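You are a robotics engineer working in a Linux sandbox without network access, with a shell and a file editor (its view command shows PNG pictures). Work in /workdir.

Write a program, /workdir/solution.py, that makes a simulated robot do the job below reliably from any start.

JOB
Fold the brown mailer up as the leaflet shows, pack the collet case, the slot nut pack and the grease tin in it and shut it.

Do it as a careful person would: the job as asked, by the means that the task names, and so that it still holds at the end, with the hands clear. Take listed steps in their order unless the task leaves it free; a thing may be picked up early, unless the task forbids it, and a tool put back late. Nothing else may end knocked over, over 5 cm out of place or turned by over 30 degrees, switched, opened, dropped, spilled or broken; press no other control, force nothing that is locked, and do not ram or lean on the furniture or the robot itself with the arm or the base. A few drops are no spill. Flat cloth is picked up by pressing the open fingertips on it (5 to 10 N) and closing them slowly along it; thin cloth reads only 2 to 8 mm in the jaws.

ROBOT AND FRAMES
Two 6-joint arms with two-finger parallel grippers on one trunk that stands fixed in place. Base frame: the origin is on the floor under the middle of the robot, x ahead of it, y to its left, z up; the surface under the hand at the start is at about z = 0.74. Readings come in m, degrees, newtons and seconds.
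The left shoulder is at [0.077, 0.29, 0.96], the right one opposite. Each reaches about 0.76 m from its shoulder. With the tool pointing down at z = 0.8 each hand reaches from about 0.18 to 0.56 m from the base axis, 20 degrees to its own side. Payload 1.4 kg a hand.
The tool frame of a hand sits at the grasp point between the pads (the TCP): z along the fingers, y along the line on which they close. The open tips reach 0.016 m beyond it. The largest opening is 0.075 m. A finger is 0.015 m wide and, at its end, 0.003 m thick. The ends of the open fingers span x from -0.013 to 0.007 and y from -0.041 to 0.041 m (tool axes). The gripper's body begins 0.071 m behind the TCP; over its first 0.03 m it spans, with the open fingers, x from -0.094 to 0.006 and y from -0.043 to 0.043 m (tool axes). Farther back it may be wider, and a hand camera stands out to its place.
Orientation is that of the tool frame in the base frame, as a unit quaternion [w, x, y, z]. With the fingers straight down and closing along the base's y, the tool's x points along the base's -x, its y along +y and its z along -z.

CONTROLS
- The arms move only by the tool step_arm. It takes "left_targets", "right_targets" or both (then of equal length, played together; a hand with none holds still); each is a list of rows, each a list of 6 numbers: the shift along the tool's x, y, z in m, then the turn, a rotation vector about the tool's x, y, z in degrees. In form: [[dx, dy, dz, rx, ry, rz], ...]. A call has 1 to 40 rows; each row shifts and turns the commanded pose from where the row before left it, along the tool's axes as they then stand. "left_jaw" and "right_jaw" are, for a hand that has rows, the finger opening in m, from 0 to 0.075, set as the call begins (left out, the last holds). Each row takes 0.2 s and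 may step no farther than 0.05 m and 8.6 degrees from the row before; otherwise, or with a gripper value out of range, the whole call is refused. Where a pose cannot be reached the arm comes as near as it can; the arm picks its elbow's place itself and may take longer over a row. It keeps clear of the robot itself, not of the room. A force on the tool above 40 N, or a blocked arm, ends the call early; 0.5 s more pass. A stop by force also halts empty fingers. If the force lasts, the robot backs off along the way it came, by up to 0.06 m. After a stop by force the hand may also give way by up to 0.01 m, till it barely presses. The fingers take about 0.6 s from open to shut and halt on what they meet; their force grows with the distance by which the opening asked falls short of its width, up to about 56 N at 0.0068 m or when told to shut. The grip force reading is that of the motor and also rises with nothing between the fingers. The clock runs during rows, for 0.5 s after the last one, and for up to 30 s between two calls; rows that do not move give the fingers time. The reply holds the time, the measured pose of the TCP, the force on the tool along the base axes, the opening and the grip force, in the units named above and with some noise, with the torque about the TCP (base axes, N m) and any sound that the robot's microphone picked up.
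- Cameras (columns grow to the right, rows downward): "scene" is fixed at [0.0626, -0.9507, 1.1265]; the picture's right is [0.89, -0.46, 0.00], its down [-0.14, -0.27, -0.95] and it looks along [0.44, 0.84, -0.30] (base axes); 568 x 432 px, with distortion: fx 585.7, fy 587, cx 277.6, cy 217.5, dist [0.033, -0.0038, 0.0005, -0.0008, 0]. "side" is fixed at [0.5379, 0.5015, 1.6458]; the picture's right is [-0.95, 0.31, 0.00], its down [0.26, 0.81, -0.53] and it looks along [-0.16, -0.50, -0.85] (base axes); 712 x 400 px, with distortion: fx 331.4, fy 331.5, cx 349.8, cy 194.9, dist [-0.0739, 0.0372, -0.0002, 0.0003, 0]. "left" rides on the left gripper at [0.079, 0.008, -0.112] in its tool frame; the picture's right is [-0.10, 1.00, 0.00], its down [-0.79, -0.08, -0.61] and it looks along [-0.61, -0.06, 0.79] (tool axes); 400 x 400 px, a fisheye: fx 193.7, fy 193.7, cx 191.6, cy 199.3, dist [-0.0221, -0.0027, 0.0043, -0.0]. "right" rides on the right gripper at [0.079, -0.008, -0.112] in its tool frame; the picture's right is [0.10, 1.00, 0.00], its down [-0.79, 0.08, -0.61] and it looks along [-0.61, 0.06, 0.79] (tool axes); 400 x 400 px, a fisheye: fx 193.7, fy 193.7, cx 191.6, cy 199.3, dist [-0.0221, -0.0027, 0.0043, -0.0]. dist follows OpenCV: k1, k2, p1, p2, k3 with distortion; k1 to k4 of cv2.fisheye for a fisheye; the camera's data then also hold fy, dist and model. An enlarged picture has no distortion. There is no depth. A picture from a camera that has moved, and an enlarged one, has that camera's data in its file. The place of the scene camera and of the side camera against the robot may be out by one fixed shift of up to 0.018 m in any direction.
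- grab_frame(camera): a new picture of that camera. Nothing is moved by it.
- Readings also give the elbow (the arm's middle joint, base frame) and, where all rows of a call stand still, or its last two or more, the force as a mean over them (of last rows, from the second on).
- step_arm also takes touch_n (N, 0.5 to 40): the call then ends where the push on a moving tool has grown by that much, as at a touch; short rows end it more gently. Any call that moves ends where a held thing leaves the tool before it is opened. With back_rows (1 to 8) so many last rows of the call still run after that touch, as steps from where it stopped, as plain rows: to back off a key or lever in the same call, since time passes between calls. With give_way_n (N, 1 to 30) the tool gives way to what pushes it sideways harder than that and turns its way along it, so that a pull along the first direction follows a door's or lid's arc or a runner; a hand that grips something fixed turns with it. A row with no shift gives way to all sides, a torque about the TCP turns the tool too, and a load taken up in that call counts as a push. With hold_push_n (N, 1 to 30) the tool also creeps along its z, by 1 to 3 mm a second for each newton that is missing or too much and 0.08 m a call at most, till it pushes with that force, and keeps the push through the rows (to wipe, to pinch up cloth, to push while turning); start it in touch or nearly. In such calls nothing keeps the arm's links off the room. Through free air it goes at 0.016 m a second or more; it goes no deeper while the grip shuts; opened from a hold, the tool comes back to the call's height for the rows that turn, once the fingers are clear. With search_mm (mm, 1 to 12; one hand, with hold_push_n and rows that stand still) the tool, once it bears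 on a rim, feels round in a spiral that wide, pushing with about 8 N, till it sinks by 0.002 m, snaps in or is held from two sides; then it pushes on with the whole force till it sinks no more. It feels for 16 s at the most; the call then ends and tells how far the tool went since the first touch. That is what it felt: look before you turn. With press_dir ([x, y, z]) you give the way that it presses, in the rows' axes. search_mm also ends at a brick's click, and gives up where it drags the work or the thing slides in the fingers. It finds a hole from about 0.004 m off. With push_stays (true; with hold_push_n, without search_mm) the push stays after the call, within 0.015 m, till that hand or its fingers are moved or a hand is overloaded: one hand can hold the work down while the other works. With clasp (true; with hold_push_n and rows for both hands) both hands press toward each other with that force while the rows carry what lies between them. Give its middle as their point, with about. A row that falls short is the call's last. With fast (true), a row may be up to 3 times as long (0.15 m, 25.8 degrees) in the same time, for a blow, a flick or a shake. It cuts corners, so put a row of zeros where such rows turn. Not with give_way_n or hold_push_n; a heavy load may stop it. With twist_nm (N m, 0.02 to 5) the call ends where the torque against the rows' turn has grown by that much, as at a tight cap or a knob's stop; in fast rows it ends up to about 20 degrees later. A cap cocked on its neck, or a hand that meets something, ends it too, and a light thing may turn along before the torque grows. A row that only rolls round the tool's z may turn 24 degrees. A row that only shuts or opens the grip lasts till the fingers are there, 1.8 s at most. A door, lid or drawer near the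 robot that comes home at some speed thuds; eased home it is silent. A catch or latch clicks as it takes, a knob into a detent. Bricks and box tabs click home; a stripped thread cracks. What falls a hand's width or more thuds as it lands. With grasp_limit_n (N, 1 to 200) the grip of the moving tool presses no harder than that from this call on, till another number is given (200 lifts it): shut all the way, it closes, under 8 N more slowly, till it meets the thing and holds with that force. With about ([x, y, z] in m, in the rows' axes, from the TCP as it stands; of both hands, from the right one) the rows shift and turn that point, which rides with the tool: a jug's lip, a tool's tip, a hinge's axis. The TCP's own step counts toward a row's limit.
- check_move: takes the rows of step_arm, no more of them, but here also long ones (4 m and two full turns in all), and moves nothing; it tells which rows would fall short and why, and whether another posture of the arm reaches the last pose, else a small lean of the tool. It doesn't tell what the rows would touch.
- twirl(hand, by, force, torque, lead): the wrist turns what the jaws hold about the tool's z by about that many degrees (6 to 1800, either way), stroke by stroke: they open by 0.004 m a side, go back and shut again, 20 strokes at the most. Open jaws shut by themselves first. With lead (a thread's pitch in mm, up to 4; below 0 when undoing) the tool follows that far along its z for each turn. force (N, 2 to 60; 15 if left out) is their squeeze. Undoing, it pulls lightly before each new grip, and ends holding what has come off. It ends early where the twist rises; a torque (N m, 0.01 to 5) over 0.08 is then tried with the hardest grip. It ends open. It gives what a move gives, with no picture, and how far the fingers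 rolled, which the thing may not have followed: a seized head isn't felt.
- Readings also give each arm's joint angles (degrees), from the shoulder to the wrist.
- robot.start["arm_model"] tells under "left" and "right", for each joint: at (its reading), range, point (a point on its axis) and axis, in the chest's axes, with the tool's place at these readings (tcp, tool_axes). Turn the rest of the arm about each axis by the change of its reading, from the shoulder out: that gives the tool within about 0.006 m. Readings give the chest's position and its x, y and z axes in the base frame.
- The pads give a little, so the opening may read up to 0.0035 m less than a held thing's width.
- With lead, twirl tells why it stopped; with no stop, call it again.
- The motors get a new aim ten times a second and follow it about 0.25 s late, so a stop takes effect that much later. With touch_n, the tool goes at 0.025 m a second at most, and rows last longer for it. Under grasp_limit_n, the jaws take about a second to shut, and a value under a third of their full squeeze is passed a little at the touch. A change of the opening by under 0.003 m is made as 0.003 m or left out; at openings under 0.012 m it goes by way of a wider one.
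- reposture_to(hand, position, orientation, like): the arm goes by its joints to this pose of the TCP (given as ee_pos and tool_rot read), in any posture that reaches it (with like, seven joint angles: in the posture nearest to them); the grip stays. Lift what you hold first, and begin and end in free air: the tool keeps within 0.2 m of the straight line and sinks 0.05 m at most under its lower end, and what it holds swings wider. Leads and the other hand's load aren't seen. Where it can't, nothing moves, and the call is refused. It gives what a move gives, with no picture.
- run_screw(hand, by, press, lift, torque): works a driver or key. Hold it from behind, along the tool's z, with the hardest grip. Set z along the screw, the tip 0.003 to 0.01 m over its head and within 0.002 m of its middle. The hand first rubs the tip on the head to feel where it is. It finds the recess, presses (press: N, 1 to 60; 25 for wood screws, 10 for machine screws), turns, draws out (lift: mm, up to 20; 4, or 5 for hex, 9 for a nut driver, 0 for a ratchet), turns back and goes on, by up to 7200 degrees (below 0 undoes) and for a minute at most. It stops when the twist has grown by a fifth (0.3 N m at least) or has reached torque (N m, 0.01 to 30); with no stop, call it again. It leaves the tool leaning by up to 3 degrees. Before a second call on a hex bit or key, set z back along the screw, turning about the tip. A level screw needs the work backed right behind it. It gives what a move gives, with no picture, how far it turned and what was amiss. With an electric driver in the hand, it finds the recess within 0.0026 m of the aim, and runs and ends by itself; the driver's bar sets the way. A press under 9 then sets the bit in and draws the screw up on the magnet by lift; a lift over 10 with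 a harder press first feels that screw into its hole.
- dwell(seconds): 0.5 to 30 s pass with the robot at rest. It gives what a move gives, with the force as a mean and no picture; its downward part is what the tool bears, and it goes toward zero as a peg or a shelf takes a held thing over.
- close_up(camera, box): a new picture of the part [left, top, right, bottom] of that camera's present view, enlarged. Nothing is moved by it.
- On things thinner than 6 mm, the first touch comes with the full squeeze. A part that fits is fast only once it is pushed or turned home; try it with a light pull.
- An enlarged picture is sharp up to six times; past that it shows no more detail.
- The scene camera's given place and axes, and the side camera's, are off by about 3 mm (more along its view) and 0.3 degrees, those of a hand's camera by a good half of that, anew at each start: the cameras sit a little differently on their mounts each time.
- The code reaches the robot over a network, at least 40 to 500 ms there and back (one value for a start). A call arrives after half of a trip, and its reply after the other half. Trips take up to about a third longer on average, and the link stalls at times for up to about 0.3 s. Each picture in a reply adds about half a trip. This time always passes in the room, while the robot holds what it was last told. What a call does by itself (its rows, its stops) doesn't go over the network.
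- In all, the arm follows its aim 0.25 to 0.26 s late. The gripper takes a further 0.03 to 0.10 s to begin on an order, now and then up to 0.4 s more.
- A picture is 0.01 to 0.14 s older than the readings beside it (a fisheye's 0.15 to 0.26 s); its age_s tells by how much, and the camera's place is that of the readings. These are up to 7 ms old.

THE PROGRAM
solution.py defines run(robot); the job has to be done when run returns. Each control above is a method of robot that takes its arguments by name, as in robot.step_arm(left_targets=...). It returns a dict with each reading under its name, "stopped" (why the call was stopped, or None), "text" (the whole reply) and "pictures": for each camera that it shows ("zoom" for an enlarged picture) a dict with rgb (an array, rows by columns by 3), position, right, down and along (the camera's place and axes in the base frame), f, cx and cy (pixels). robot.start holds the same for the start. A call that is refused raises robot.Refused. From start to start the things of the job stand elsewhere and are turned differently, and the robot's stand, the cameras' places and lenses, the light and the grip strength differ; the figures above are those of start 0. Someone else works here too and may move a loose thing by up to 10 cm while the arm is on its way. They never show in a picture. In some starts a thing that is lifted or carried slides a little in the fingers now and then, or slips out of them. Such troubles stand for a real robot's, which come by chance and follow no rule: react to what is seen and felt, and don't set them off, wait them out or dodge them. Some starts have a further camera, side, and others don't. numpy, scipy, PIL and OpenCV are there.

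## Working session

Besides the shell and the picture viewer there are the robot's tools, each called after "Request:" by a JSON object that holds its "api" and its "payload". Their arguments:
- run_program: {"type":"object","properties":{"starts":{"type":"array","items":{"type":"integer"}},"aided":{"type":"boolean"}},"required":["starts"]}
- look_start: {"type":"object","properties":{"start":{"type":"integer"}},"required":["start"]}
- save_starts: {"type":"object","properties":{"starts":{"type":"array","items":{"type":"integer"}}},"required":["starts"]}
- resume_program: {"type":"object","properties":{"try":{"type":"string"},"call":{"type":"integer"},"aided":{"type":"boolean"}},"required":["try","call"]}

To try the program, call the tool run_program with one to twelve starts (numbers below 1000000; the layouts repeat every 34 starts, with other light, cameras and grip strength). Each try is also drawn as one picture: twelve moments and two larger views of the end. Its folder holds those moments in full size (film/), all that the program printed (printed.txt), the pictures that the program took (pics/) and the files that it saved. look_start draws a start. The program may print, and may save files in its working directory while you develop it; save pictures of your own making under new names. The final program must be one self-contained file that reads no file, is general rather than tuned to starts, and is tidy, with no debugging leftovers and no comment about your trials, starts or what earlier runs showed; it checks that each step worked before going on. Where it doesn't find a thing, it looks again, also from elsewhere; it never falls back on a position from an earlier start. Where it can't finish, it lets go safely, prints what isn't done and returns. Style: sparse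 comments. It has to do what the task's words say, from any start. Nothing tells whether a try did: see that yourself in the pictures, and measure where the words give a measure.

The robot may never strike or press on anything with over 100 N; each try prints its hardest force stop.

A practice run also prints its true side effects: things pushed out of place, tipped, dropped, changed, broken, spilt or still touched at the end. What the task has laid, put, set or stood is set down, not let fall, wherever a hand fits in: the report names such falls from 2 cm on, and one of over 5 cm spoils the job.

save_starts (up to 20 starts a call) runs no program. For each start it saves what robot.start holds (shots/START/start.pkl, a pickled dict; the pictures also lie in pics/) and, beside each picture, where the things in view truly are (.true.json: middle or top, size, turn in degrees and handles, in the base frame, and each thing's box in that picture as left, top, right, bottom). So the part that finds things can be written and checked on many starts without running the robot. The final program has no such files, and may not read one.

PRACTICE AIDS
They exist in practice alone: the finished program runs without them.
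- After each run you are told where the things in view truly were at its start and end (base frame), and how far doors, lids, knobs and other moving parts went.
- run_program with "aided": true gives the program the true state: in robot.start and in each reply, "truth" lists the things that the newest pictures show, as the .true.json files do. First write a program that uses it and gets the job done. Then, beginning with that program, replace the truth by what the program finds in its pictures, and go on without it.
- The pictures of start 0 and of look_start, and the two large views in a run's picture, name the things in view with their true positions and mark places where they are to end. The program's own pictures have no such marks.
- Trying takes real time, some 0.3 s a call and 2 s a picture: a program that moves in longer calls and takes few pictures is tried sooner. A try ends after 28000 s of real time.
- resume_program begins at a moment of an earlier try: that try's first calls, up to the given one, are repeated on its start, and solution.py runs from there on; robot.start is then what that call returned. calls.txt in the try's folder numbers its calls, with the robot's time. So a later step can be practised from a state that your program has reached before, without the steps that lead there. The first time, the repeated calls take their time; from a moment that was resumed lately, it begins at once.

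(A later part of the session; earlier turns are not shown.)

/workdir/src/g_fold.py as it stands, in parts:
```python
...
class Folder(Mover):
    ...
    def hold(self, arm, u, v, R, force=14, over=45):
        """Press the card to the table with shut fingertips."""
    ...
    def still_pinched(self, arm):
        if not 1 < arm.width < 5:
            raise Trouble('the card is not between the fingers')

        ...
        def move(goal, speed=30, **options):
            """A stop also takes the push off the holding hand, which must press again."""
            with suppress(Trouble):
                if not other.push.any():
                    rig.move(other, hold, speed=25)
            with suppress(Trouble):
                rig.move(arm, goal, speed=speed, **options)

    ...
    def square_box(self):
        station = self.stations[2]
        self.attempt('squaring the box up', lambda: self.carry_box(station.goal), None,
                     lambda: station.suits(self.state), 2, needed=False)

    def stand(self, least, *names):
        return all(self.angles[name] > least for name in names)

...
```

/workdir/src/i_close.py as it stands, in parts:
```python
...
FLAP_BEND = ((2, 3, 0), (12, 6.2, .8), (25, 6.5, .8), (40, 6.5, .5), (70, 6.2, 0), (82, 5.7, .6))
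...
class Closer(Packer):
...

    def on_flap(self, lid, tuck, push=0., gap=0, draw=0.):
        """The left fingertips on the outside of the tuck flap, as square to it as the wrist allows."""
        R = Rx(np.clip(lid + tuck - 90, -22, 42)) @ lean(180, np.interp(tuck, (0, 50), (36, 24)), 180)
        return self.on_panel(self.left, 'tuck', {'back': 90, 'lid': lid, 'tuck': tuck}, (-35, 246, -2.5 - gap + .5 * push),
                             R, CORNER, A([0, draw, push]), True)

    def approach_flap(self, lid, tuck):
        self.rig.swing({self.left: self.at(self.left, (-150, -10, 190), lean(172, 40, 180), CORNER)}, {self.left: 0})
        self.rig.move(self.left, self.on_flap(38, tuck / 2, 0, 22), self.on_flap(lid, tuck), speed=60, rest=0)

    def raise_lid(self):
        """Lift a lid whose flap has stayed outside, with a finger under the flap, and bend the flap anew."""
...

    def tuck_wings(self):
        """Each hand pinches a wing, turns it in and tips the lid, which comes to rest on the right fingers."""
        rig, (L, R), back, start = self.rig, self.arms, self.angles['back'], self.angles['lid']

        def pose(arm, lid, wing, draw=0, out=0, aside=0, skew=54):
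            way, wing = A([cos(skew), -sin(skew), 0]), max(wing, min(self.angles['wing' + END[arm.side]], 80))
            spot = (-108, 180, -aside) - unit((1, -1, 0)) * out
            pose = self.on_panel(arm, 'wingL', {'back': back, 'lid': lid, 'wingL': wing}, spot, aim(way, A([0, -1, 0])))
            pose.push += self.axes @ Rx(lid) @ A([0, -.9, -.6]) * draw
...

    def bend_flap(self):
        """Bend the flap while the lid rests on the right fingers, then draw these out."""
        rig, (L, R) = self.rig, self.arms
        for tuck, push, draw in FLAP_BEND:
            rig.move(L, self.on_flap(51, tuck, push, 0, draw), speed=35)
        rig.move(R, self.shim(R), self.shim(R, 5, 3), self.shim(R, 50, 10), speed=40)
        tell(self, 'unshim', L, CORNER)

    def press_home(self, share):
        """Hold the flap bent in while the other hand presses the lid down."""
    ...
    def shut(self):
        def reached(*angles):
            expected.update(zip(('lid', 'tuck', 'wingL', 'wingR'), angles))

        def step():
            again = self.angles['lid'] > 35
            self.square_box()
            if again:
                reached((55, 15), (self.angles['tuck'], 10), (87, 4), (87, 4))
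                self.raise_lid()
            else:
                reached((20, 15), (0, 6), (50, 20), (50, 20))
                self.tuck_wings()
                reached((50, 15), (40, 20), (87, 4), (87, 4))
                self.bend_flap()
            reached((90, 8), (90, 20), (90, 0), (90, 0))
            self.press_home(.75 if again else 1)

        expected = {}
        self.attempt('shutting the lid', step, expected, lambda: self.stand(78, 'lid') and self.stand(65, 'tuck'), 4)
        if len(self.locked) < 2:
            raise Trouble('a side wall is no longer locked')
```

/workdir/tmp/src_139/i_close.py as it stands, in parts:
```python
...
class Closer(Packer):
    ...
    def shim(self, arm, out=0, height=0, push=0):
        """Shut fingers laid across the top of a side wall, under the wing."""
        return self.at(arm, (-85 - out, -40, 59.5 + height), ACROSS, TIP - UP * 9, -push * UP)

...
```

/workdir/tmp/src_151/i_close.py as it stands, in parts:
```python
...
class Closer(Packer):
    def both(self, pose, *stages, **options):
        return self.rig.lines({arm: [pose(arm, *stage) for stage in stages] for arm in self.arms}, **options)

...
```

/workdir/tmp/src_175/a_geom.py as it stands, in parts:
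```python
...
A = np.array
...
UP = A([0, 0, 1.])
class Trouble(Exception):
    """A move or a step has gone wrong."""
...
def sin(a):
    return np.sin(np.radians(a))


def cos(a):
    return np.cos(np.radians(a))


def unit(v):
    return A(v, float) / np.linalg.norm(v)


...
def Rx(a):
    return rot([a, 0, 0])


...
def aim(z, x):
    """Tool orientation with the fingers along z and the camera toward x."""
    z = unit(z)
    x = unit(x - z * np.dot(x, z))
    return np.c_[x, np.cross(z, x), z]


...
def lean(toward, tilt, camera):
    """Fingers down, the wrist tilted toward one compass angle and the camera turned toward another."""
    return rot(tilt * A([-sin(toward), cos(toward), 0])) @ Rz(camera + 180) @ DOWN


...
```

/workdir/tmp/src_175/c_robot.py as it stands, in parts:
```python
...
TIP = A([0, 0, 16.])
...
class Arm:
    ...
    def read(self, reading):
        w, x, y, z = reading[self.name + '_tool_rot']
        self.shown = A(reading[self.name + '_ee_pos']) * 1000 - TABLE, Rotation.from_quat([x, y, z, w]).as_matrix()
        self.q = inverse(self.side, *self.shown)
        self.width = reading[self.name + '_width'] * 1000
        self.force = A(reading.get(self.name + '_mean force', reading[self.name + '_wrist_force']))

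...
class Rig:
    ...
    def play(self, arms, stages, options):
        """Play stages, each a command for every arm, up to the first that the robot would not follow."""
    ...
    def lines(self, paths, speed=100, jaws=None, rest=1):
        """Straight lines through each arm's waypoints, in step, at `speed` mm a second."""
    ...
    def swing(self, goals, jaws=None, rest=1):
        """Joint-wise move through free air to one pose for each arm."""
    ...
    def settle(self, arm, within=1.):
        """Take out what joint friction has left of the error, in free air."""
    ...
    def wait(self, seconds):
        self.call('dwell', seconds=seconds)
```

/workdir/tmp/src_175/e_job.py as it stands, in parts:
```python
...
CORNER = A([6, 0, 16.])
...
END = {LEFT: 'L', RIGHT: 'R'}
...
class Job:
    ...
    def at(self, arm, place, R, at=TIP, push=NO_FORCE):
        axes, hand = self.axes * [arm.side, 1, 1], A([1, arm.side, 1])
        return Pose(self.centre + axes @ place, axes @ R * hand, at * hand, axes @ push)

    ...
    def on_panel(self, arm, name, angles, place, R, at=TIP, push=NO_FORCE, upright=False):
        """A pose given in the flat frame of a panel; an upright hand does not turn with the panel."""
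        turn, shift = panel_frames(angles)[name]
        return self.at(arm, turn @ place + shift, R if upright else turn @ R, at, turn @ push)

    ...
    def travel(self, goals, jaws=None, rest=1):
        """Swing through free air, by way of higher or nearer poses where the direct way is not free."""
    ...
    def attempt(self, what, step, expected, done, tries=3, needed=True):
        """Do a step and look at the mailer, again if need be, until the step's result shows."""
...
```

```bash
cd /workdir && cp -r src tmp/src_180 && python3 - <<'EOF'
p='src/i_close.py'; s=open(p).read()
def rep(old, new):
    global s
    assert s.count(old)==1, old
    s=s.replace(old,new)
rep('''    def on_flap(self, lid, tuck, push=0., gap=0, draw=0.):''','''    def on_flap(self, lid, tuck, push=0., gap=0, draw=0., v=246):''')
rep('''(-35, 246, -2.5 - gap + .5 * push),''','''(-35, v, -2.5 - gap + .5 * push),''')
a=s.index('    def tuck_wings(self):'); b=s.index('    def bend_flap(self):')
s=s[:a]+'''    def on_wing(self, arm, lid, wing, draw=0, out=0, aside=0, skew=54):
        way, wing = A([cos(skew), -sin(skew), 0]), max(wing, min(self.angles['wing' + END[arm.side]], 80))
        spot, angles = (-108, 180, -aside) - unit((1, -1, 0)) * out, {'back': self.angles['back'], 'lid': lid, 'wingL': wing}
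        pose = self.on_panel(arm, 'wingL', angles, spot, aim(way, A([0, -1, 0])))
        pose.push += self.axes @ Rx(lid) @ A([0, -.9, -.6]) * draw
        return pose

    def leave_wing(self, arm):
        self.rig.move(arm, self.on_wing(arm, 40, 87), jaw=18, rest=3)
        self.rig.move(arm, self.on_wing(arm, 39, 87, 0, 30, 0, 58), self.on_wing(arm, 25, 80, 0, 45, 50, 62), speed=60)

    def tuck_wings(self):
        """Each hand pinches a wing, turns it in and tips the lid; the right hand keeps hold."""
        rig, (L, R), pose, start = self.rig, self.arms, self.on_wing, self.angles['lid']
        self.travel({arm: pose(arm, start, 0, 0, 60) for arm in self.arms}, {arm: 36 for arm in self.arms})
        self.both(pose, (start, 0), speed=60)
        for arm in self.arms:
            rig.settle(arm)
        self.both(pose, (start, 0), jaws={arm: 0 for arm in self.arms}, rest=4)
        tell(self, 'pinched', L)
        tell(self, 'pinched', R)
        self.both(pose, (min(start, 3), 30), (3, 60), (6, 91, .6), speed=60)
        tell(self, 'over', L)
        for arm in self.arms:
            self.still_pinched(arm)
        self.both(pose, (14, 91, 1), (41, 91, 1), speed=40)
        tell(self, 'tipped', L)
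        rig.wait(4)
        rig.lines({R: [pose(R, 41, 90, 2)], L: [pose(L, 40, 88)]}, speed=40)
        self.leave_wing(L)
        # Tipping the lid draws the box back a little.
        self.centre = self.centre + self.axes[:, 1] * 4.5

    def prop_lid(self):
        """The left hand takes the lid over by its flap, and the right fingers go under a wing."""
        rig, (L, R) = self.rig, self.arms
        self.approach_flap(38, 0)
        rig.lines({R: [self.on_wing(R, 41, 88)], L: [self.on_flap(41, 2, 1.8)]}, speed=25)
        self.leave_wing(R)
        tell(self, 'off', L, CORNER)
        rig.swing({R: self.shim(R, 70, 40)}, {R: 0})
        rig.move(R, self.shim(R, 30, 4), speed=60)
        rig.settle(R)
        rig.move(R, self.shim(R, 0, 3), self.shim(R), self.shim(R, 0, 0, 6), speed=30)
        tell(self, 'shim', R, TIP - UP * 9)

    def flatten_lid(self, wings_out):
        """Press down a lid that has sprung back with its flap bent, so that it stays low."""
        def pose(lid, push=0., gap=0):
            return self.on_flap(lid, 0, push, gap, v=194)

        rig, (L, R), lid = self.rig, self.arms, 38 if wings_out else self.angles['lid']
        if wings_out:
            self.angles.update(wingL=47, wingR=47)
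            self.tuck_wings()
        rig.swing({L: self.at(L, (-150, 10, 190), lean(172, 40, 180), CORNER)}, {L: 0})
        rig.move(L, pose(lid, 0, 25), pose(lid), speed=60, rest=0)
        if wings_out:
            rig.lines({R: [self.on_wing(R, 41, 88)], L: [pose(42, 2.5)]}, speed=25)
            self.leave_wing(R)
        for stage in ((52, 2.5), (70, 4), (88, 8)):
            rig.move(L, pose(*stage), speed=30)
            tell(self, f'flatten {stage}', L, CORNER)
        rig.wait(10)
        rig.move(L, pose(85, 2), pose(50), pose(45, 0, 40), speed=40)
        tell(self, 'flat')

'''+s[b:]
a=s.index('        def step():'); b=s.index('        if len(self.locked) < 2:')
s=s[:a]+'''        def step():
            self.square_box()
            lid, tuck = self.angles['lid'], self.angles['tuck']
            if lid > 43:
                reached((55, 15), (tuck, 10), (87, 4), (87, 4))
                self.raise_lid()
            elif tuck > 20:
                # The wings stay between the side walls unless the lid has risen far, or pressing it has not helped.
                sprung.append(lid)
                reached((55, 15), (tuck, 20), (87, 4), (87, 4))
                return self.flatten_lid(lid < 23 or len(sprung) % 2 == 0)
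            else:
                reached((20, 15), (0, 6), (50, 20), (50, 20))
                self.tuck_wings()
                self.prop_lid()
                reached((50, 15), (40, 20), (87, 4), (87, 4))
                self.bend_flap()
            reached((90, 8), (90, 20), (90, 0), (90, 0))
            self.press_home(.75 if lid > 43 else 1)

        expected, sprung = {}, []
        self.attempt('shutting the lid', step, expected, lambda: self.stand(78, 'lid') and self.stand(65, 'tuck'), 6)
'''+s[b:]
open(p,'w').write(s)
EOF
cat > dev/x10.py <<'EOF'
import os
_tell = tell
def run(robot):
    global tell
    n = int(re.findall(r'\d+', os.getcwd())[-1]); armed = [('unshim', '53 122', '68 112', 'bent82', 'lift', '51 88')[n % 6]]
    def tell(job, tag='', *a, **k):
        _tell(job, tag, *a, **k)
        if tag == armed[0]: armed[0] = None; raise Trouble('injected ' + tag)
    def bend(self):
        rig, (L, R) = self.rig, self.arms
        for tuck, push, draw in FLAP_BEND:
            rig.move(L, self.on_flap(51, tuck, push, 0, draw), speed=35)
        tell(self, 'bent82')
        if armed[0] == 'lift':
            rig.wait(3); rig.move(L, self.on_flap(51, 40), self.on_flap(30, 20, 0, 50), speed=40)
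            rig.move(R, self.shim(R), self.shim(R, -4, 25), self.shim(R, -4, 45), self.shim(R, 40, 45), speed=40); tell(self, 'lift')
        rig.move(R, self.shim(R), self.shim(R, 5, 3), self.shim(R, 50, 10), speed=40)
        tell(self, 'unshim', L, CORNER)
    Closer.bend_flap = bend
    play(robot)
EOF
dev/b.sh dev/x10.py; grep -n -A6 "def shim" src/*.py; grep -n -A12 "def square_box" src/*.py
```

```text
ok
src/g_fold.py:252:    def shim(self, arm, out=0, height=0, push=0, v=-40):
src/g_fold.py-253-        """Shut fingers laid across the top of a side wall."""
src/g_fold.py-254-        return self.at(arm, (-85 - out, v, 59.5 + height), ACROSS, TIP - UP * 9, -push * UP)
src/g_fold.py-255-
src/g_fold.py-256-    def hold_wall(self, arm):
src/g_fold.py-257-        """Bear on the top of a locked side; returns the holding pose."""
src/g_fold.py-258-        poses = [self.shim(arm, 0, 0, push, 0) for push in (0, 3, 15)]
src/g_fold.py:403:    def square_box(self):
src/g_fold.py-404-        station = self.stations[2]
src/g_fold.py-405-        self.attempt('squaring the box up', lambda: self.carry_box(station.goal), None,
src/g_fold.py-406-                     lambda: station.suits(self.state), 2, needed=False)
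src/g_fold.py-407-
src/g_fold.py-408-    def stand(self, least, *names):
src/g_fold.py-409-        return all(self.angles[name] > least for name in names)
src/g_fold.py-410-
src/g_fold.py-411-    def keep_upright(self, least):
src/g_fold.py-412-        self.attempt('setting the walls upright', self.erect, {'back': (81, 6), 'front': (82, 6)},
src/g_fold.py-413-                     lambda: self.stand(least, 'back', 'front'), 2, needed=False)
src/g_fold.py-414-
src/g_fold.py-415-    def fold_front(self):
```

Request:
{"api": "run_program", "payload": {"starts": [624,631,626,633,568,623], "aided": true}}

```text
start 624: the program ran to its end; ended at 1436 s after 938 calls; force stops 0; side effects: none; picture: runs/181_start624/film.png
truly, at the start (base frame, m): brown mailer middle [0.456, 0.071, 0.741], turned -55.0 degrees; collet case middle [0.56, -0.201, 0.75], turned 151.0 degrees; brown mailer inside top [0.459, 0.073, 0.743], turned -55.0 degrees; slot nut pack middle [0.517, -0.304, 0.751], turned -126.0 degrees; grease tin middle [0.515, 0.345, 0.749], turned -48.0 degrees; brown mailer left front ear middle [0.326, 0.118, 0.741], turned to -0.0 degrees (shut 90.0, open 0.0); brown mailer left outer wall middle [0.387, 0.169, 0.741], turned to -0.0 degrees (shut 90.0, open 0.0); brown mailer left wall top middle [0.37, 0.193, 0.741], turned to 0.0 degrees (shut 90.0, open 0.0); brown mailer left inner wall middle [0.353, 0.217, 0.741], turned to 0.0 degrees (shut 90.0, open 0.0); brown mailer front wall middle [0.391, 0.024, 0.741], turned to 0.0 degrees (shut 90.0, open 0.0); brown mailer left back ear middle [0.455, 0.209, 0.741], turned to 0.0 degrees (shut 90.0, open 0.0); brown mailer back wall middle [0.522, 0.117, 0.741], turned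 to -0.0 degrees (shut 90.0, open 0.0); brown mailer right front ear middle [0.457, -0.068, 0.741], turned to -0.0 degrees (shut 90.0, open 0.0); brown mailer left lid wing middle [0.529, 0.246, 0.741], turned to 0.0 degrees (shut 90.0, open 0.0); brown mailer right outer wall middle [0.525, -0.027, 0.741], turned to -0.0 degrees (shut 90.0, open 0.0); brown mailer lid middle [0.586, 0.163, 0.741], turned to -0.0 degrees (shut 90.0, open 0.0)
truly, at the end (base frame, m): brown mailer middle [0.405, 0.031, 0.741], turned -94.0 degrees; collet case middle [0.401, -0.022, 0.753], turned 176.0 degrees; brown mailer inside top [0.409, 0.031, 0.743], turned -94.0 degrees; slot nut pack middle [0.406, 0.088, 0.754], turned 176.0 degrees; grease tin middle [0.394, 0.034, 0.752], turned -52.0 degrees; brown mailer left wall top middle [0.412, 0.121, 0.794], turned to 92.7 degrees (shut 90.0, open 0.0); brown mailer left front ear middle [0.381, 0.124, 0.767], turned to 89.5 degrees (shut 90.0, open 0.0); brown mailer left outer wall middle [0.412, 0.125, 0.768], turned to 89.5 degrees (shut 90.0, open 0.0); brown mailer left lid wing middle [0.411, 0.114, 0.773], turned to 88.8 degrees (shut 90.0, open 0.0); brown mailer left inner wall middle [0.412, 0.118, 0.768], turned to 86.5 degrees (shut 90.0, open 0.0); brown mailer left back ear middle [0.442, 0.119, 0.766], turned to 89.5 degrees (shut 90.0, open 0.0); brown mailer right wall top middle [0.399, -0.059, 0.794], turned to 93.3 degrees (shut 90.0, open 0.0); brown mailer right front ear middle [0.368, -0.056, 0.767], turned to 89.5 degrees (shut 90.0, open 0.0); brown mailer right outer wall middle [0.398, -0.062, 0.768], turned to 89.5 degrees (shut 90.0, open 0.0); brown mailer right inner wall middle [0.399, -0.055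, 0.768], turned to 86.0 degrees (shut 90.0, open 0.0); brown mailer right lid wing middle [0.399, -0.051, 0.773], turned to 88.7 degrees (shut 90.0, open 0.0)
truly, parts that move: brown mailer left front ear turns from 90 (shut) to 0 (open) degrees: -0 at the start, -5.7 to 143.1 on the way, 89.5 at the end; brown mailer left outer wall turns from 90 (shut) to 0 (open) degrees: -0 at the start, -0.9 to 90.7 on the way, 89.5 at the end; brown mailer left wall top turns from 90 (shut) to 0 (open) degrees: 0 at the start, -0.1 to 95.1 on the way, 92.7 at the end; brown mailer left inner wall turns from 90 (shut) to 0 (open) degrees: 0 at the start, 0 to 107.7 on the way, 86.5 at the end; brown mailer front wall turns from 90 (shut) to 0 (open) degrees: 0 at the start, 0 to 139.6 on the way, 89.1 at the end; brown mailer left back ear turns from 90 (shut) to 0 (open) degrees: 0 at the start, -4.5 to 135.2 on the way, 89.5 at the end; brown mailer back wall turns from 90 (shut) to 0 (open) degrees: -0 at the start, -0 to 91.5 on the way, 91.4 at the end; brown mailer right front ear turns from 90 (shut) to 0 (open) degrees: -0 at the start, -10.2 to 143.1 on the way, 89.5 at the end
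[926] off | 405,31 y-94.3 t0 
[930] seen [402.   30.8 -94.5] err [-3.  -0.2 -0.2] lid=91/82 topL=93/78 innerL=86/100 beR=90/83 topR=93/79 innerR=86/100
== saved z at call 930 t=1426

start 631: the program ran to its end; ended at 1055 s after 853 calls; force stops 0; side effects: none; picture: runs/181_start631/film.png
truly, at the start (base frame, m): brown mailer middle [0.385, -0.059, 0.741], turned -74.0 degrees; collet case middle [0.352, -0.327, 0.75], turned -138.0 degrees; brown mailer inside top [0.389, -0.058, 0.743], turned -74.0 degrees; slot nut pack middle [0.366, -0.431, 0.751], turned -112.0 degrees; grease tin middle [0.261, 0.166, 0.749], turned 12.0 degrees; brown mailer left front ear middle [0.278, 0.029, 0.741], turned to -0.0 degrees (shut 90.0, open 0.0); brown mailer left outer wall middle [0.353, 0.057, 0.741], turned to -0.0 degrees (shut 90.0, open 0.0); brown mailer left wall top middle [0.345, 0.085, 0.741], turned to 0.0 degrees (shut 90.0, open 0.0); brown mailer left inner wall middle [0.337, 0.114, 0.741], turned to 0.0 degrees (shut 90.0, open 0.0); brown mailer front wall middle [0.308, -0.081, 0.741], turned to 0.0 degrees (shut 90.0, open 0.0); brown mailer right front ear middle [0.34, -0.189, 0.741], turned to -0.0 degrees (shut 90.0, open 0.0); brown mailer right inner wall middle [0.434, -0.231, 0.741], turned to 0.0 degrees (shut 90.0, open 0.0); brown mailer right wall top middle [0.426, -0.203, 0.741], turned to 0.0 degrees (shut 90.0, open 0.0); brown mailer left back ear middle [0.431, 0.072, 0.741], turned to 0.0 degrees (shut 90.0, open 0.0); brown mailer right outer wall middle [0.418, -0.174, 0.741], turned to -0.0 degrees (shut 90.0, open 0.0); brown mailer back wall middle [0.463, -0.037, 0.741], turned to -0.0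 degrees (shut 90.0, open 0.0)
truly, at the end (base frame, m): brown mailer middle [0.4, 0.033, 0.741], turned -90.0 degrees; collet case middle [0.391, -0.016, 0.753], turned -180.0 degrees; brown mailer inside top [0.404, 0.032, 0.743], turned -90.0 degrees; slot nut pack middle [0.399, 0.083, 0.754], turned -179.0 degrees; grease tin middle [0.394, 0.029, 0.752], turned 100.0 degrees; brown mailer left wall top middle [0.4, 0.123, 0.794], turned to 93.4 degrees (shut 90.0, open 0.0); brown mailer left front ear middle [0.369, 0.123, 0.767], turned to 89.5 degrees (shut 90.0, open 0.0); brown mailer left outer wall middle [0.4, 0.126, 0.768], turned to 89.5 degrees (shut 90.0, open 0.0); brown mailer left lid wing middle [0.4, 0.115, 0.773], turned to 88.7 degrees (shut 90.0, open 0.0); brown mailer left inner wall middle [0.4, 0.119, 0.768], turned to 85.8 degrees (shut 90.0, open 0.0); brown mailer left back ear middle [0.43, 0.122, 0.766], turned to 89.5 degrees (shut 90.0, open 0.0); brown mailer right wall top middle [0.399, -0.058, 0.794], turned to 93.6 degrees (shut 90.0, open 0.0); brown mailer right front ear middle [0.368, -0.057, 0.767], turned to 89.5 degrees (shut 90.0, open 0.0); brown mailer right outer wall middle [0.399, -0.061, 0.768], turned to 89.5 degrees (shut 90.0, open 0.0); brown mailer right inner wall middle [0.399, -0.054, 0.768], turned to 85.6 degrees (shut 90.0, open 0.0); brown mailer right lid wing middle [0.4, -0.05, 0.773], turned to 88.7 degrees (shut 90.0, open 0.0)
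truly, parts that move: brown mailer left front ear turns from 90 (shut) to 0 (open) degrees: -0 at the start, -5.7 to 145.3 on the way, 89.5 at the end; brown mailer left outer wall turns from 90 (shut) to 0 (open) degrees: -0 at the start, -2.3 to 90.7 on the way, 89.5 at the end; brown mailer left wall top turns from 90 (shut) to 0 (open) degrees: 0 at the start, -0.3 to 98.6 on the way, 93.4 at the end; brown mailer left inner wall turns from 90 (shut) to 0 (open) degrees: 0 at the start, -0.2 to 102.6 on the way, 85.8 at the end; brown mailer front wall turns from 90 (shut) to 0 (open) degrees: 0 at the start, 0 to 139.3 on the way, 89.1 at the end; brown mailer right front ear turns from 90 (shut) to 0 (open) degrees: -0 at the start, -9.6 to 143.6 on the way, 89.5 at the end; brown mailer right inner wall turns from 90 (shut) to 0 (open) degrees: 0 at the start, -0.2 to 109.4 on the way, 85.6 at the end; brown mailer right wall top turns from 90 (shut) to 0 (open) degrees: 0 at the start, -0.3 to 95 on the way, 93.6 at the end
[841] off | 400,33 y-90.0 t0 
[845] seen [395.6  33.1 -90.3] err [-4.4  0.1 -0. ] lid=91/83 beL=90/85 topL=93/79 innerL=86/100 beR=90/82 topR=94/80 innerR=86/100
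== saved z at call 845 t=1048

start 626: the program ran to its end; ended at 1272 s after 1035 calls; force stops 0; side effects: mailer on the floor; picture: runs/181_start626/film.png
truly, at the start (base frame, m): brown mailer middle [0.471, 0.086, 0.741], turned -106.0 degrees; collet case middle [0.407, -0.242, 0.75], turned 123.0 degrees; brown mailer inside top [0.474, 0.084, 0.743], turned -106.0 degrees; slot nut pack middle [0.565, -0.134, 0.751], turned -53.0 degrees; grease tin middle [0.515, 0.403, 0.749], turned 63.0 degrees; brown mailer right front ear middle [0.363, -0.002, 0.741], turned to -0.0 degrees (shut 90.0, open 0.0); brown mailer right inner wall middle [0.421, -0.087, 0.741], turned to 0.0 degrees (shut 90.0, open 0.0); brown mailer right wall top middle [0.429, -0.059, 0.741], turned to 0.0 degrees (shut 90.0, open 0.0); brown mailer right outer wall middle [0.438, -0.03, 0.741], turned to -0.0 degrees (shut 90.0, open 0.0); brown mailer front wall middle [0.393, 0.108, 0.741], turned to 0.0 degrees (shut 90.0, open 0.0); brown mailer right back ear middle [0.516, -0.045, 0.741], turned to 0.0 degrees (shut 90.0, open 0.0); brown mailer left front ear middle [0.426, 0.216, 0.741], turned to -0.0 degrees (shut 90.0, open 0.0); brown mailer back wall middle [0.548, 0.063, 0.741], turned to -0.0 degrees (shut 90.0, open 0.0); brown mailer right lid wing middle [0.597, -0.056, 0.741], turned to 0.0 degrees (shut 90.0, open 0.0); brown mailer left outer wall middle [0.504, 0.201, 0.741], turned to -0.0 degrees (shut 90.0, open 0.0); brown mailer left wall top middle [0.512, 0.23, 0.741], turned to 0.0 degrees (shut 90.0, open 0.0)
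truly, at the end (base frame, m): 
truly, parts that move: brown mailer right front ear turns from 90 (shut) to 0 (open) degrees: -0 at the start, -10.3 to 140.1 on the way, 89.5 at the end; brown mailer right inner wall turns from 90 (shut) to 0 (open) degrees: 0 at the start, -0.2 to 109.3 on the way, 84.3 at the end; brown mailer right wall top turns from 90 (shut) to 0 (open) degrees: 0 at the start, -0.3 to 96.1 on the way, 94.9 at the end; brown mailer right outer wall turns from 90 (shut) to 0 (open) degrees: -0 at the start, -0.2 to 90.5 on the way, 89.5 at the end; brown mailer front wall turns from 90 (shut) to 0 (open) degrees: 0 at the start, 0 to 139.6 on the way, 89.8 at the end; brown mailer right back ear turns from 90 (shut) to 0 (open) degrees: 0 at the start, -0.9 to 137.1 on the way, 89.5 at the end; brown mailer left front ear turns from 90 (shut) to 0 (open) degrees: -0 at the start, -5.7 to 141.6 on the way, 89.5 at the end; brown mailer back wall turns from 90 (shut) to 0 (open) degrees: -0 at the start, -0 to 91.5 on the way, 91.4 at the end
[1035] fit 0.993 |  
FAILED Trouble('the mailer does not look as it should') [('shut', 2095), ('attempt', 1032), ('inspect', 1432), ('g', 2221), ('inspect', 996)]
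[1035]  |

start 633: the program ran to its end; ended at 1210 s after 829 calls; force stops 0; side effects: none; picture: runs/181_start633/film.png
truly, at the start (base frame, m): brown mailer middle [0.497, 0.041, 0.741], turned -106.0 degrees; collet case middle [0.365, -0.292, 0.75], turned -133.0 degrees; brown mailer inside top [0.501, 0.04, 0.743], turned -106.0 degrees; slot nut pack middle [0.443, -0.323, 0.751], turned 101.0 degrees; grease tin middle [0.566, 0.313, 0.749], turned -154.0 degrees; brown mailer front wall middle [0.42, 0.064, 0.741], turned to 0.0 degrees (shut 90.0, open 0.0); brown mailer left front ear middle [0.452, 0.172, 0.741], turned to -0.0 degrees (shut 90.0, open 0.0); brown mailer right front ear middle [0.389, -0.046, 0.741], turned to -0.0 degrees (shut 90.0, open 0.0); brown mailer left outer wall middle [0.53, 0.157, 0.741], turned to -0.0 degrees (shut 90.0, open 0.0); brown mailer right outer wall middle [0.464, -0.074, 0.741], turned to -0.0 degrees (shut 90.0, open 0.0); brown mailer left wall top middle [0.538, 0.185, 0.741], turned to 0.0 degrees (shut 90.0, open 0.0); brown mailer right wall top middle [0.455, -0.103, 0.741], turned to 0.0 degrees (shut 90.0, open 0.0); brown mailer right inner wall middle [0.447, -0.131, 0.741], turned to 0.0 degrees (shut 90.0, open 0.0); brown mailer left inner wall middle [0.546, 0.214, 0.741], turned to 0.0 degrees (shut 90.0, open 0.0); brown mailer back wall middle [0.574, 0.019, 0.741], turned to -0.0 degrees (shut 90.0, open 0.0); brown mailer left back ear middle [0.604, 0.129, 0.741], turned to 0.0 degrees (shut 90.0, open 0.0)
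truly, at the end (base frame, m): brown mailer middle [0.328, 0.021, 0.741], turned -72.0 degrees; collet case middle [0.329, -0.035, 0.753], turned -154.0 degrees; brown mailer inside top [0.332, 0.022, 0.743], turned -72.0 degrees; slot nut pack middle [0.306, 0.071, 0.754], turned -169.0 degrees; grease tin middle [0.299, 0.012, 0.752], turned -137.0 degrees; brown mailer left lid wing middle [0.312, 0.116, 0.834], turned to 43.8 degrees (shut 90.0, open 0.0); brown mailer left wall top middle [0.299, 0.106, 0.794], turned to 93.5 degrees (shut 90.0, open 0.0); brown mailer right lid wing middle [0.372, -0.065, 0.834], turned to 44.1 degrees (shut 90.0, open 0.0); brown mailer left outer wall middle [0.298, 0.11, 0.768], turned to 89.5 degrees (shut 90.0, open 0.0); brown mailer left inner wall middle [0.301, 0.103, 0.768], turned to 85.7 degrees (shut 90.0, open 0.0); brown mailer left front ear middle [0.27, 0.097, 0.767], turned to 89.5 degrees (shut 90.0, open 0.0); brown mailer left back ear middle [0.328, 0.116, 0.766], turned to 89.5 degrees (shut 90.0, open 0.0); brown mailer right wall top middle [0.356, -0.065, 0.794], turned to 93.8 degrees (shut 90.0, open 0.0); brown mailer right outer wall middle [0.357, -0.068, 0.768], turned to 89.5 degrees (shut 90.0, open 0.0); brown mailer right inner wall middle [0.355, -0.061, 0.768], turned to 85.5 degrees (shut 90.0, open 0.0); brown mailer right back ear middle [0.385, -0.055, 0.766], turned to 89.5 degrees (shut 90.0, open 0.0)
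truly, parts that move: brown mailer front wall turns from 90 (shut) to 0 (open) degrees: 0 at the start, 0 to 139.4 on the way, 89.7 at the end; brown mailer left front ear turns from 90 (shut) to 0 (open) degrees: -0 at the start, -6.2 to 142.3 on the way, 89.5 at the end; brown mailer right front ear turns from 90 (shut) to 0 (open) degrees: -0 at the start, -9.8 to 143.8 on the way, 89.5 at the end; brown mailer left outer wall turns from 90 (shut) to 0 (open) degrees: -0 at the start, -2.5 to 90.5 on the way, 89.5 at the end; brown mailer right outer wall turns from 90 (shut) to 0 (open) degrees: -0 at the start, -0.2 to 90.6 on the way, 89.5 at the end; brown mailer left wall top turns from 90 (shut) to 0 (open) degrees: 0 at the start, -0.4 to 98.7 on the way, 93.5 at the end; brown mailer right wall top turns from 90 (shut) to 0 (open) degrees: 0 at the start, -0.3 to 95 on the way, 93.8 at the end; brown mailer right inner wall turns from 90 (shut) to 0 (open) degrees: 0 at the start, -0.2 to 109.6 on the way, 85.5 at the end
 1 (row 1: the arm would meet the robot's body; short by 0.006 m and 1.0 degrees; no clear posture reaches the last pose from here; it does with the tool turned by [-4.0
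  [829] text: left hand would fall short: row 1 (row 1: the arm would meet the robot's body; short by 0.006 m and 1.0 degrees; no clear posture reaches the last pose from here; it does with the tool turned by [-4.0
too many stops

start 568: the program ran to its end; ended at 1384 s after 1096 calls; force stops 0; side effects: mailer on the floor; order collets on the floor; picture: runs/181_start568/film.png
truly, at the start (base frame, m): brown mailer middle [0.498, 0.036, 0.741], turned -31.0 degrees; collet case middle [0.424, -0.156, 0.75], turned 157.0 degrees; brown mailer inside top [0.5, 0.039, 0.743], turned -31.0 degrees; slot nut pack middle [0.52, -0.168, 0.751], turned -5.0 degrees; grease tin middle [0.371, 0.281, 0.749], turned 132.0 degrees; brown mailer left inner wall middle [0.344, 0.129, 0.741], turned to 0.0 degrees (shut 90.0, open 0.0); brown mailer left wall top middle [0.369, 0.113, 0.741], turned to 0.0 degrees (shut 90.0, open 0.0); brown mailer left outer wall middle [0.395, 0.098, 0.741], turned to -0.0 degrees (shut 90.0, open 0.0); brown mailer left front ear middle [0.36, 0.027, 0.741], turned to -0.0 degrees (shut 90.0, open 0.0); brown mailer left back ear middle [0.441, 0.162, 0.741], turned to 0.0 degrees (shut 90.0, open 0.0); brown mailer front wall middle [0.456, -0.033, 0.741], turned to 0.0 degrees (shut 90.0, open 0.0); brown mailer left lid wing middle [0.494, 0.226, 0.741], turned to 0.0 degrees (shut 90.0, open 0.0); brown mailer right front ear middle [0.554, -0.09, 0.741], turned to -0.0 degrees (shut 90.0, open 0.0); brown mailer back wall middle [0.539, 0.105, 0.741], turned to -0.0 degrees (shut 90.0, open 0.0); brown mailer lid middle [0.58, 0.172, 0.741], turned to -0.0 degrees (shut 90.0, open 0.0); brown mailer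 right outer wall middle [0.6, -0.026, 0.741], turned to -0.0 degrees (shut 90.0, open 0.0)
truly, at the end (base frame, m): brown mailer middle [0.366, -0.04, 0.001], turned -77.0 degrees; collet case middle [0.17, -0.317, 0.01], turned -73.0 degrees; slot nut pack middle [0.387, -0.049, 0.022], turned 3.0 degrees; grease tin middle [0.389, -0.083, 0.012], turned 114.0 degrees; leaflet middle [0.668, -0.449, 0.873], turned -88.0 degrees
truly, parts that move: brown mailer left inner wall turns from 90 (shut) to 0 (open) degrees: 0 at the start, 0 to 105.1 on the way, 85.7 at the end; brown mailer left wall top turns from 90 (shut) to 0 (open) degrees: 0 at the start, -0.1 to 98.7 on the way, 93.6 at the end; brown mailer left outer wall turns from 90 (shut) to 0 (open) degrees: -0 at the start, -5.3 to 90.7 on the way, 89.4 at the end; brown mailer left front ear turns from 90 (shut) to 0 (open) degrees: -0 at the start, -6.3 to 144.2 on the way, 89.5 at the end; brown mailer left back ear turns from 90 (shut) to 0 (open) degrees: 0 at the start, -4.5 to 136.4 on the way, 89.5 at the end; brown mailer front wall turns from 90 (shut) to 0 (open) degrees: 0 at the start, -0.1 to 139.8 on the way, 89.6 at the end; brown mailer left lid wing turns from 90 (shut) to 0 (open) degrees: 0 at the start, -7.2 to 90.5 on the way, 36.3 at the end; brown mailer right front ear turns from 90 (shut) to 0 (open) degrees: -0 at the start, -10.5 to 140 on the way, 89.5 at the end
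[1096] fit 0.992 | 366,-40 y-77.0 t0 
FAILED Trouble('the mailer does not look as it should') [('shut', 2095), ('attempt', 1032), ('inspect', 1432), ('g', 2221), ('inspect', 996)]
[1096]  | 366,-40 y-77.0 t0

start 623: the program ran to its end; ended at 1513 s after 1129 calls; force stops 0; side effects: none; picture: runs/181_start623/film.png
truly, at the start (base frame, m): brown mailer middle [0.483, -0.013, 0.741], turned 4.0 degrees; collet case middle [0.341, -0.343, 0.75], turned -128.0 degrees; brown mailer inside top [0.483, -0.009, 0.743], turned 4.0 degrees; slot nut pack middle [0.43, -0.34, 0.751], turned 120.0 degrees; grease tin middle [0.393, 0.303, 0.749], turned 60.0 degrees; brown mailer left back ear middle [0.365, 0.059, 0.741], turned to 0.0 degrees (shut 90.0, open 0.0); brown mailer left inner wall middle [0.305, -0.024, 0.741], turned to -0.0 degrees (shut 90.0, open 0.0); brown mailer left front ear middle [0.375, -0.099, 0.741], turned to -0.0 degrees (shut 90.0, open 0.0); brown mailer left wall top middle [0.334, -0.022, 0.741], turned to -0.0 degrees (shut 90.0, open 0.0); brown mailer left lid wing middle [0.372, 0.141, 0.741], turned to 0.0 degrees (shut 90.0, open 0.0); brown mailer left outer wall middle [0.364, -0.02, 0.741], turned to -0.0 degrees (shut 90.0, open 0.0); brown mailer front wall middle [0.488, -0.093, 0.741], turned to 0.0 degrees (shut 90.0, open 0.0); brown mailer back wall middle [0.478, 0.068, 0.741], turned to -0.0 degrees (shut 90.0, open 0.0); brown mailer lid middle [0.473, 0.147, 0.741], turned to -0.0 degrees (shut 90.0, open 0.0); brown mailer tuck flap middle [0.469, 0.222, 0.741], turned to -0.0 degrees (shut 90.0, open 0.0); brown mailer right front ear middle [0.602, -0.084, 0.741], turned to -0.0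 degrees (shut 90.0, open 0.0)
truly, at the end (base frame, m): brown mailer middle [0.403, 0.028, 0.741], turned -99.0 degrees; collet case middle [0.389, -0.024, 0.753], turned 171.0 degrees; brown mailer inside top [0.407, 0.028, 0.743], turned -99.0 degrees; slot nut pack middle [0.399, 0.085, 0.754], turned 172.0 degrees; grease tin middle [0.385, 0.033, 0.752], turned 53.0 degrees; brown mailer left wall top middle [0.418, 0.117, 0.794], turned to 93.2 degrees (shut 90.0, open 0.0); brown mailer right wall top middle [0.389, -0.061, 0.794], turned to 93.2 degrees (shut 90.0, open 0.0); brown mailer left lid wing middle [0.413, 0.111, 0.795], turned to 88.1 degrees (shut 90.0, open 0.0); brown mailer right lid wing middle [0.386, -0.052, 0.795], turned to 88.1 degrees (shut 90.0, open 0.0); brown mailer right back ear middle [0.418, -0.065, 0.766], turned to 89.5 degrees (shut 90.0, open 0.0); brown mailer left outer wall middle [0.419, 0.121, 0.768], turned to 89.5 degrees (shut 90.0, open 0.0); brown mailer right outer wall middle [0.388, -0.064, 0.768], turned to 89.5 degrees (shut 90.0, open 0.0); brown mailer left back ear middle [0.448, 0.112, 0.766], turned to 89.5 degrees (shut 90.0, open 0.0); brown mailer left inner wall middle [0.418, 0.114, 0.768], turned to 86.1 degrees (shut 90.0, open 0.0); brown mailer right inner wall middle [0.389, -0.057, 0.768], turned to 86.0 degrees (shut 90.0, open 0.0); brown mailer left front ear middle [0.389, 0.122, 0.766], turned to 89.5 degrees (shut 90.0, open 0.0)
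truly, parts that move: brown mailer left back ear turns from 90 (shut) to 0 (open) degrees: 0 at the start, -4 to 135 on the way, 89.5 at the end; brown mailer left inner wall turns from 90 (shut) to 0 (open) degrees: -0 at the start, -0 to 107.1 on the way, 86.1 at the end; brown mailer left front ear turns from 90 (shut) to 0 (open) degrees: -0 at the start, -5 to 143.3 on the way, 89.5 at the end; brown mailer left wall top turns from 90 (shut) to 0 (open) degrees: -0 at the start, -0 to 98.6 on the way, 93.2 at the end; brown mailer left lid wing turns from 90 (shut) to 0 (open) degrees: 0 at the start, -6.2 to 92.2 on the way, 88.1 at the end; brown mailer left outer wall turns from 90 (shut) to 0 (open) degrees: -0 at the start, -5.6 to 90.5 on the way, 89.5 at the end; brown mailer front wall turns from 90 (shut) to 0 (open) degrees: 0 at the start, -0.1 to 139.5 on the way, 91.1 at the end; brown mailer back wall turns from 90 (shut) to 0 (open) degrees: -0 at the start, -0.1 to 91.5 on the way, 91.4 at the end
[1129] seen [410.2  26.  -99.8] err [ 7.2 -2.  -0.3] front=91/87 topL=93/80 innerL=86/99 topR=93/78 innerR=86/100
FAILED Trouble('shutting the lid failed') [('shut', 2095), ('attempt', 1034)]
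[1129]  | 403,28 y-99.5 t0
```

```bash
cd /workdir; f() { sed -n '/injected/,$p' runs/181_start$1/log.txt | sed -E 's/ (top|inner|be|fe|outer)[LR]=[^ ]+//g; s/ w0.0//; s/ F \[[^]]*\]//' | grep -v "clasped\|fit 0.9" | cut -c1-125 | head -$2; }; echo == 626; f 626 24; echo == 568; f 568 26; echo == 633; f 633 10; echo == 623; f 623 14
```

```text
== 626
shutting the lid: injected 68 112
[812] seen [386.3  27.3 -86.1] err [-3.7  6.3  1.5]
[818] raised at [-33 -56  98] | 390,21 y-87.6 t0 lid=36 tuck=64 wingL=84 wingR=85
[820] off at [-133  -56   65] | 391,21 y-87.9 t0 lid=49 wingL=87 wingR=88
[826] bent at [-41 -20  90] | 391,21 y-88.2 t0 lid=29 tuck=77 wingL=78 wingR=79
[829] bent at [-38 -52  96] | 391,21 y-88.2 t0 
[837] 51 88 at [-44 -49  89] | 388,21 y-86.9 t0 back=90
[839] 52 106 at [-41 -34  91] | 386,21 y-86.5 t0 
[841] 53 122 at [-43 -26  86] | 381,20 y-85.1 t0 lid=26 tuck=87 wingL=76 wingR=76
[843] 61 120 at [-39 -22  81] | 381,20 y-85.1 t0 wingR=52
[845] 68 112 at [-36 -28  73] | 381,20 y-85.1 t0 tuck=76 wingL=73
[847] 72 105 at [-36 -35  63] | 370,16 y-83.9 t0 wingL=71
[849] off at [23 26 60] | 370,16 y-83.9 t0 back=91 wingL=67
[851] (80, 13) at [19 30 50] | 370,16 y-83.9 t0 wingL=57
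[853] (90, 16) at [19 32 49] | 370,16 y-83.9 t0 wingL=54
[855] (90, 26) at [16 30 44] | 370,16 y-83.9 t0 
[858] off | 351,13 y-88.2 t0 wingL=49 wingR=49
[862] seen [ 403.9   44.8 -121.8] err [-4.1  7.8  1.9] wingL=49/90 wingR=49/90
[874] carried | 393,27 y-95.8 t0 
[878] seen [389.6  32.8 -94.2] err [-3.4  5.8  1.6] wingL=49/90 wingR=49/90
[884] flatten (52, 2.5) at [-32  -3 120] | 391,27 y-95.5 t13 lid=30 wingL=46 wingR=46
[886] flatten (70, 4) at [-29  11 101] | 391,27 y-95.5 t12 back=91 wingL=41 wingR=41
[888] flatten (88, 8) at [-34  11  70] | 370,31 y-87.5 t0 lid=31 wingL=37 wingR=37
[891] flat | 339,31 y-78.9 t0 wingL=36 wingR=36
== 568
shutting the lid: injected lift
[925] seen [395.3  27.4 -85.5] err [-3.7  3.4  0.5] wingL=76/86 wingR=76/85
[935] carried | 395,27 y-89.1 t0 wingL=52 wingR=52
[939] seen [395.1  32.1 -86.1] err [-3.9  3.1  0.5] wingL=52/85 wingR=52/85
[945] flatten (52, 2.5) at [-32  -4 119] | 396,29 y-86.5 t14 lid=28 wingL=49 wingR=49
[947] flatten (70, 4) at [-27   8 100] | 395,29 y-86.5 t18 wingL=45 wingR=45
[949] flatten (88, 8) at [-44 -13  53] | 344,28 y-70.6 t0 wingL=44
[952] flat | 330,24 y-66.0 t0 wingR=44
[956] seen [326.9  26.6 -65.3] err [-3.1  2.6  0.2] wingL=44/86 wingR=44/86
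  [959] text: left hand would fall short: row 7 (row 7: the arm would meet the robot's body; short by 0.01 m and 0.0 degrees;
squaring the box up: a pose is out of reach
[978] seen [326.6  26.8 -65.2] err [-3.4  2.8  0.3] wingL=44/86 wingR=44/86
  [981] text: left hand would fall short: row 7 (row 7: the arm would meet the robot's body; short by 0.011 m and 0.0 degrees
squaring the box up: a pose is out of reach
[1000] seen [326.4  28.  -65.1] err [-3.6  4.   0.4] wingL=44/86 wingR=44/85
  [1005] text: left hand would fall short: row 1, 2, 3, 4, 5, 6 (row 1: the arm would meet the robot's body; short by 0.009 m
shutting the lid: a pose is out of reach
[1024] seen [326.6  28.1 -65.3] err [-3.4  4.1  0.2] wingL=44/87 wingR=44/85
  [1027] text: left hand would fall short: row 7 (row 7: the arm would meet the robot's body; short by 0.011 m and 0.0 degree
squaring the box up: a pose is out of reach
  [1029] text: left hand would fall short: row 1 (row 1: the arm would meet the robot's body; short by 0.006 m and 1.0 degree
  [1030] text: left hand would fall short: row 1 (row 1: the arm would meet the robot's body; short by 0.006 m and 1.0 degree
  [1031] text: left hand would fall short: row 1 (row 1: the arm would meet the robot's body; short by 0.006 m and 1.0 degree
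  [1032] text: left hand would fall short: row 1 (row 1: the arm would meet the robot's body; short by 0.006 m and 1.0 degree
[1049] seen [326.8  27.4 -65.2] err [-3.2  3.4  0.3] wingL=44/87 wingR=44/84
  [1052] text: left hand would fall short: row 7 (row 7: the arm would meet the robot's body; short by 0.01 m and 0.0 degrees
== 633
shutting the lid: injected bent82
[712] seen [393.1  27.4 -89.4] err [-5.9  5.4  1.5] wingL=52/86 wingR=52/85
[718] flatten (52, 2.5) at [-34  -3 120] | 396,22 y-90.5 t14 lid=28 tuck=46 wingL=50 wingR=50
[720] flatten (70, 4) at [-28   9 100] | 395,22 y-90.5 t18 wingL=46 wingR=46
[722] flatten (88, 8) at [-41 -11  56] | 346,23 y-78.3 t0 wingL=44
[725] flat | 328,21 y-71.5 t0 wingR=44
[729] seen [322.9  25.  -70.4] err [-5.1  4.   1.6] wingL=44/86 wingR=44/86
  [732] text: left hand would fall short: row 7 (row 7: the arm would meet the robot's body; short by 0.013 m and 0.0 degrees
squaring the box up: a pose is out of reach
  [734] text: left hand would fall short: row 1 (row 1: the arm would meet the robot's body; short by 0.008 m and 1.0 degrees
== 623
shutting the lid: injected 51 88
[856] seen [406.4  26.3 -86.4] err [ 4.4 -2.7 -0.4] wingL=81/90 wingR=81/90
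[866] carried | 391,35 y-89.7 t0 wingL=81
[870] seen [397.3  31.7 -90.2] err [ 6.3 -3.3 -0.5] wingL=81/90 wingR=81/90
[876] flatten (52, 2.5) at [-35 -14 106] | 390,35 y-89.5 t8 lid=47 tuck=43 wingL=87 wingR=87
[878] flatten (70, 4) at [-35 -18  82] | 391,35 y-89.5 t4 lid=67
[880] flatten (88, 8) at [-37 -22  56] | 391,35 y-89.5 t0 lid=86 tuck=38 wingL=89 wingR=89
[883] flat | 390,36 y-90.0 t0 lid=68
[887] seen [396.5  31.9 -89.8] err [ 6.5 -4.1 -0.1]
[893] raised at [-32 -67  85] | 390,36 y-89.4 t0 lid=50
[895] off at [-132  -67   71] | 390,36 y-89.4 t0 
[901] bent at [-36 -25  87] | 411,25 y-102.3 t0 back=88 lid=63 tuck=72
[904] bent at [-36 -52  97] | 411,25 y-102.0 t0 tuck=45
[912] 51 88 at [-41 -48  90] | 411,25 y-102.3 t0 back=90 lid=65
```

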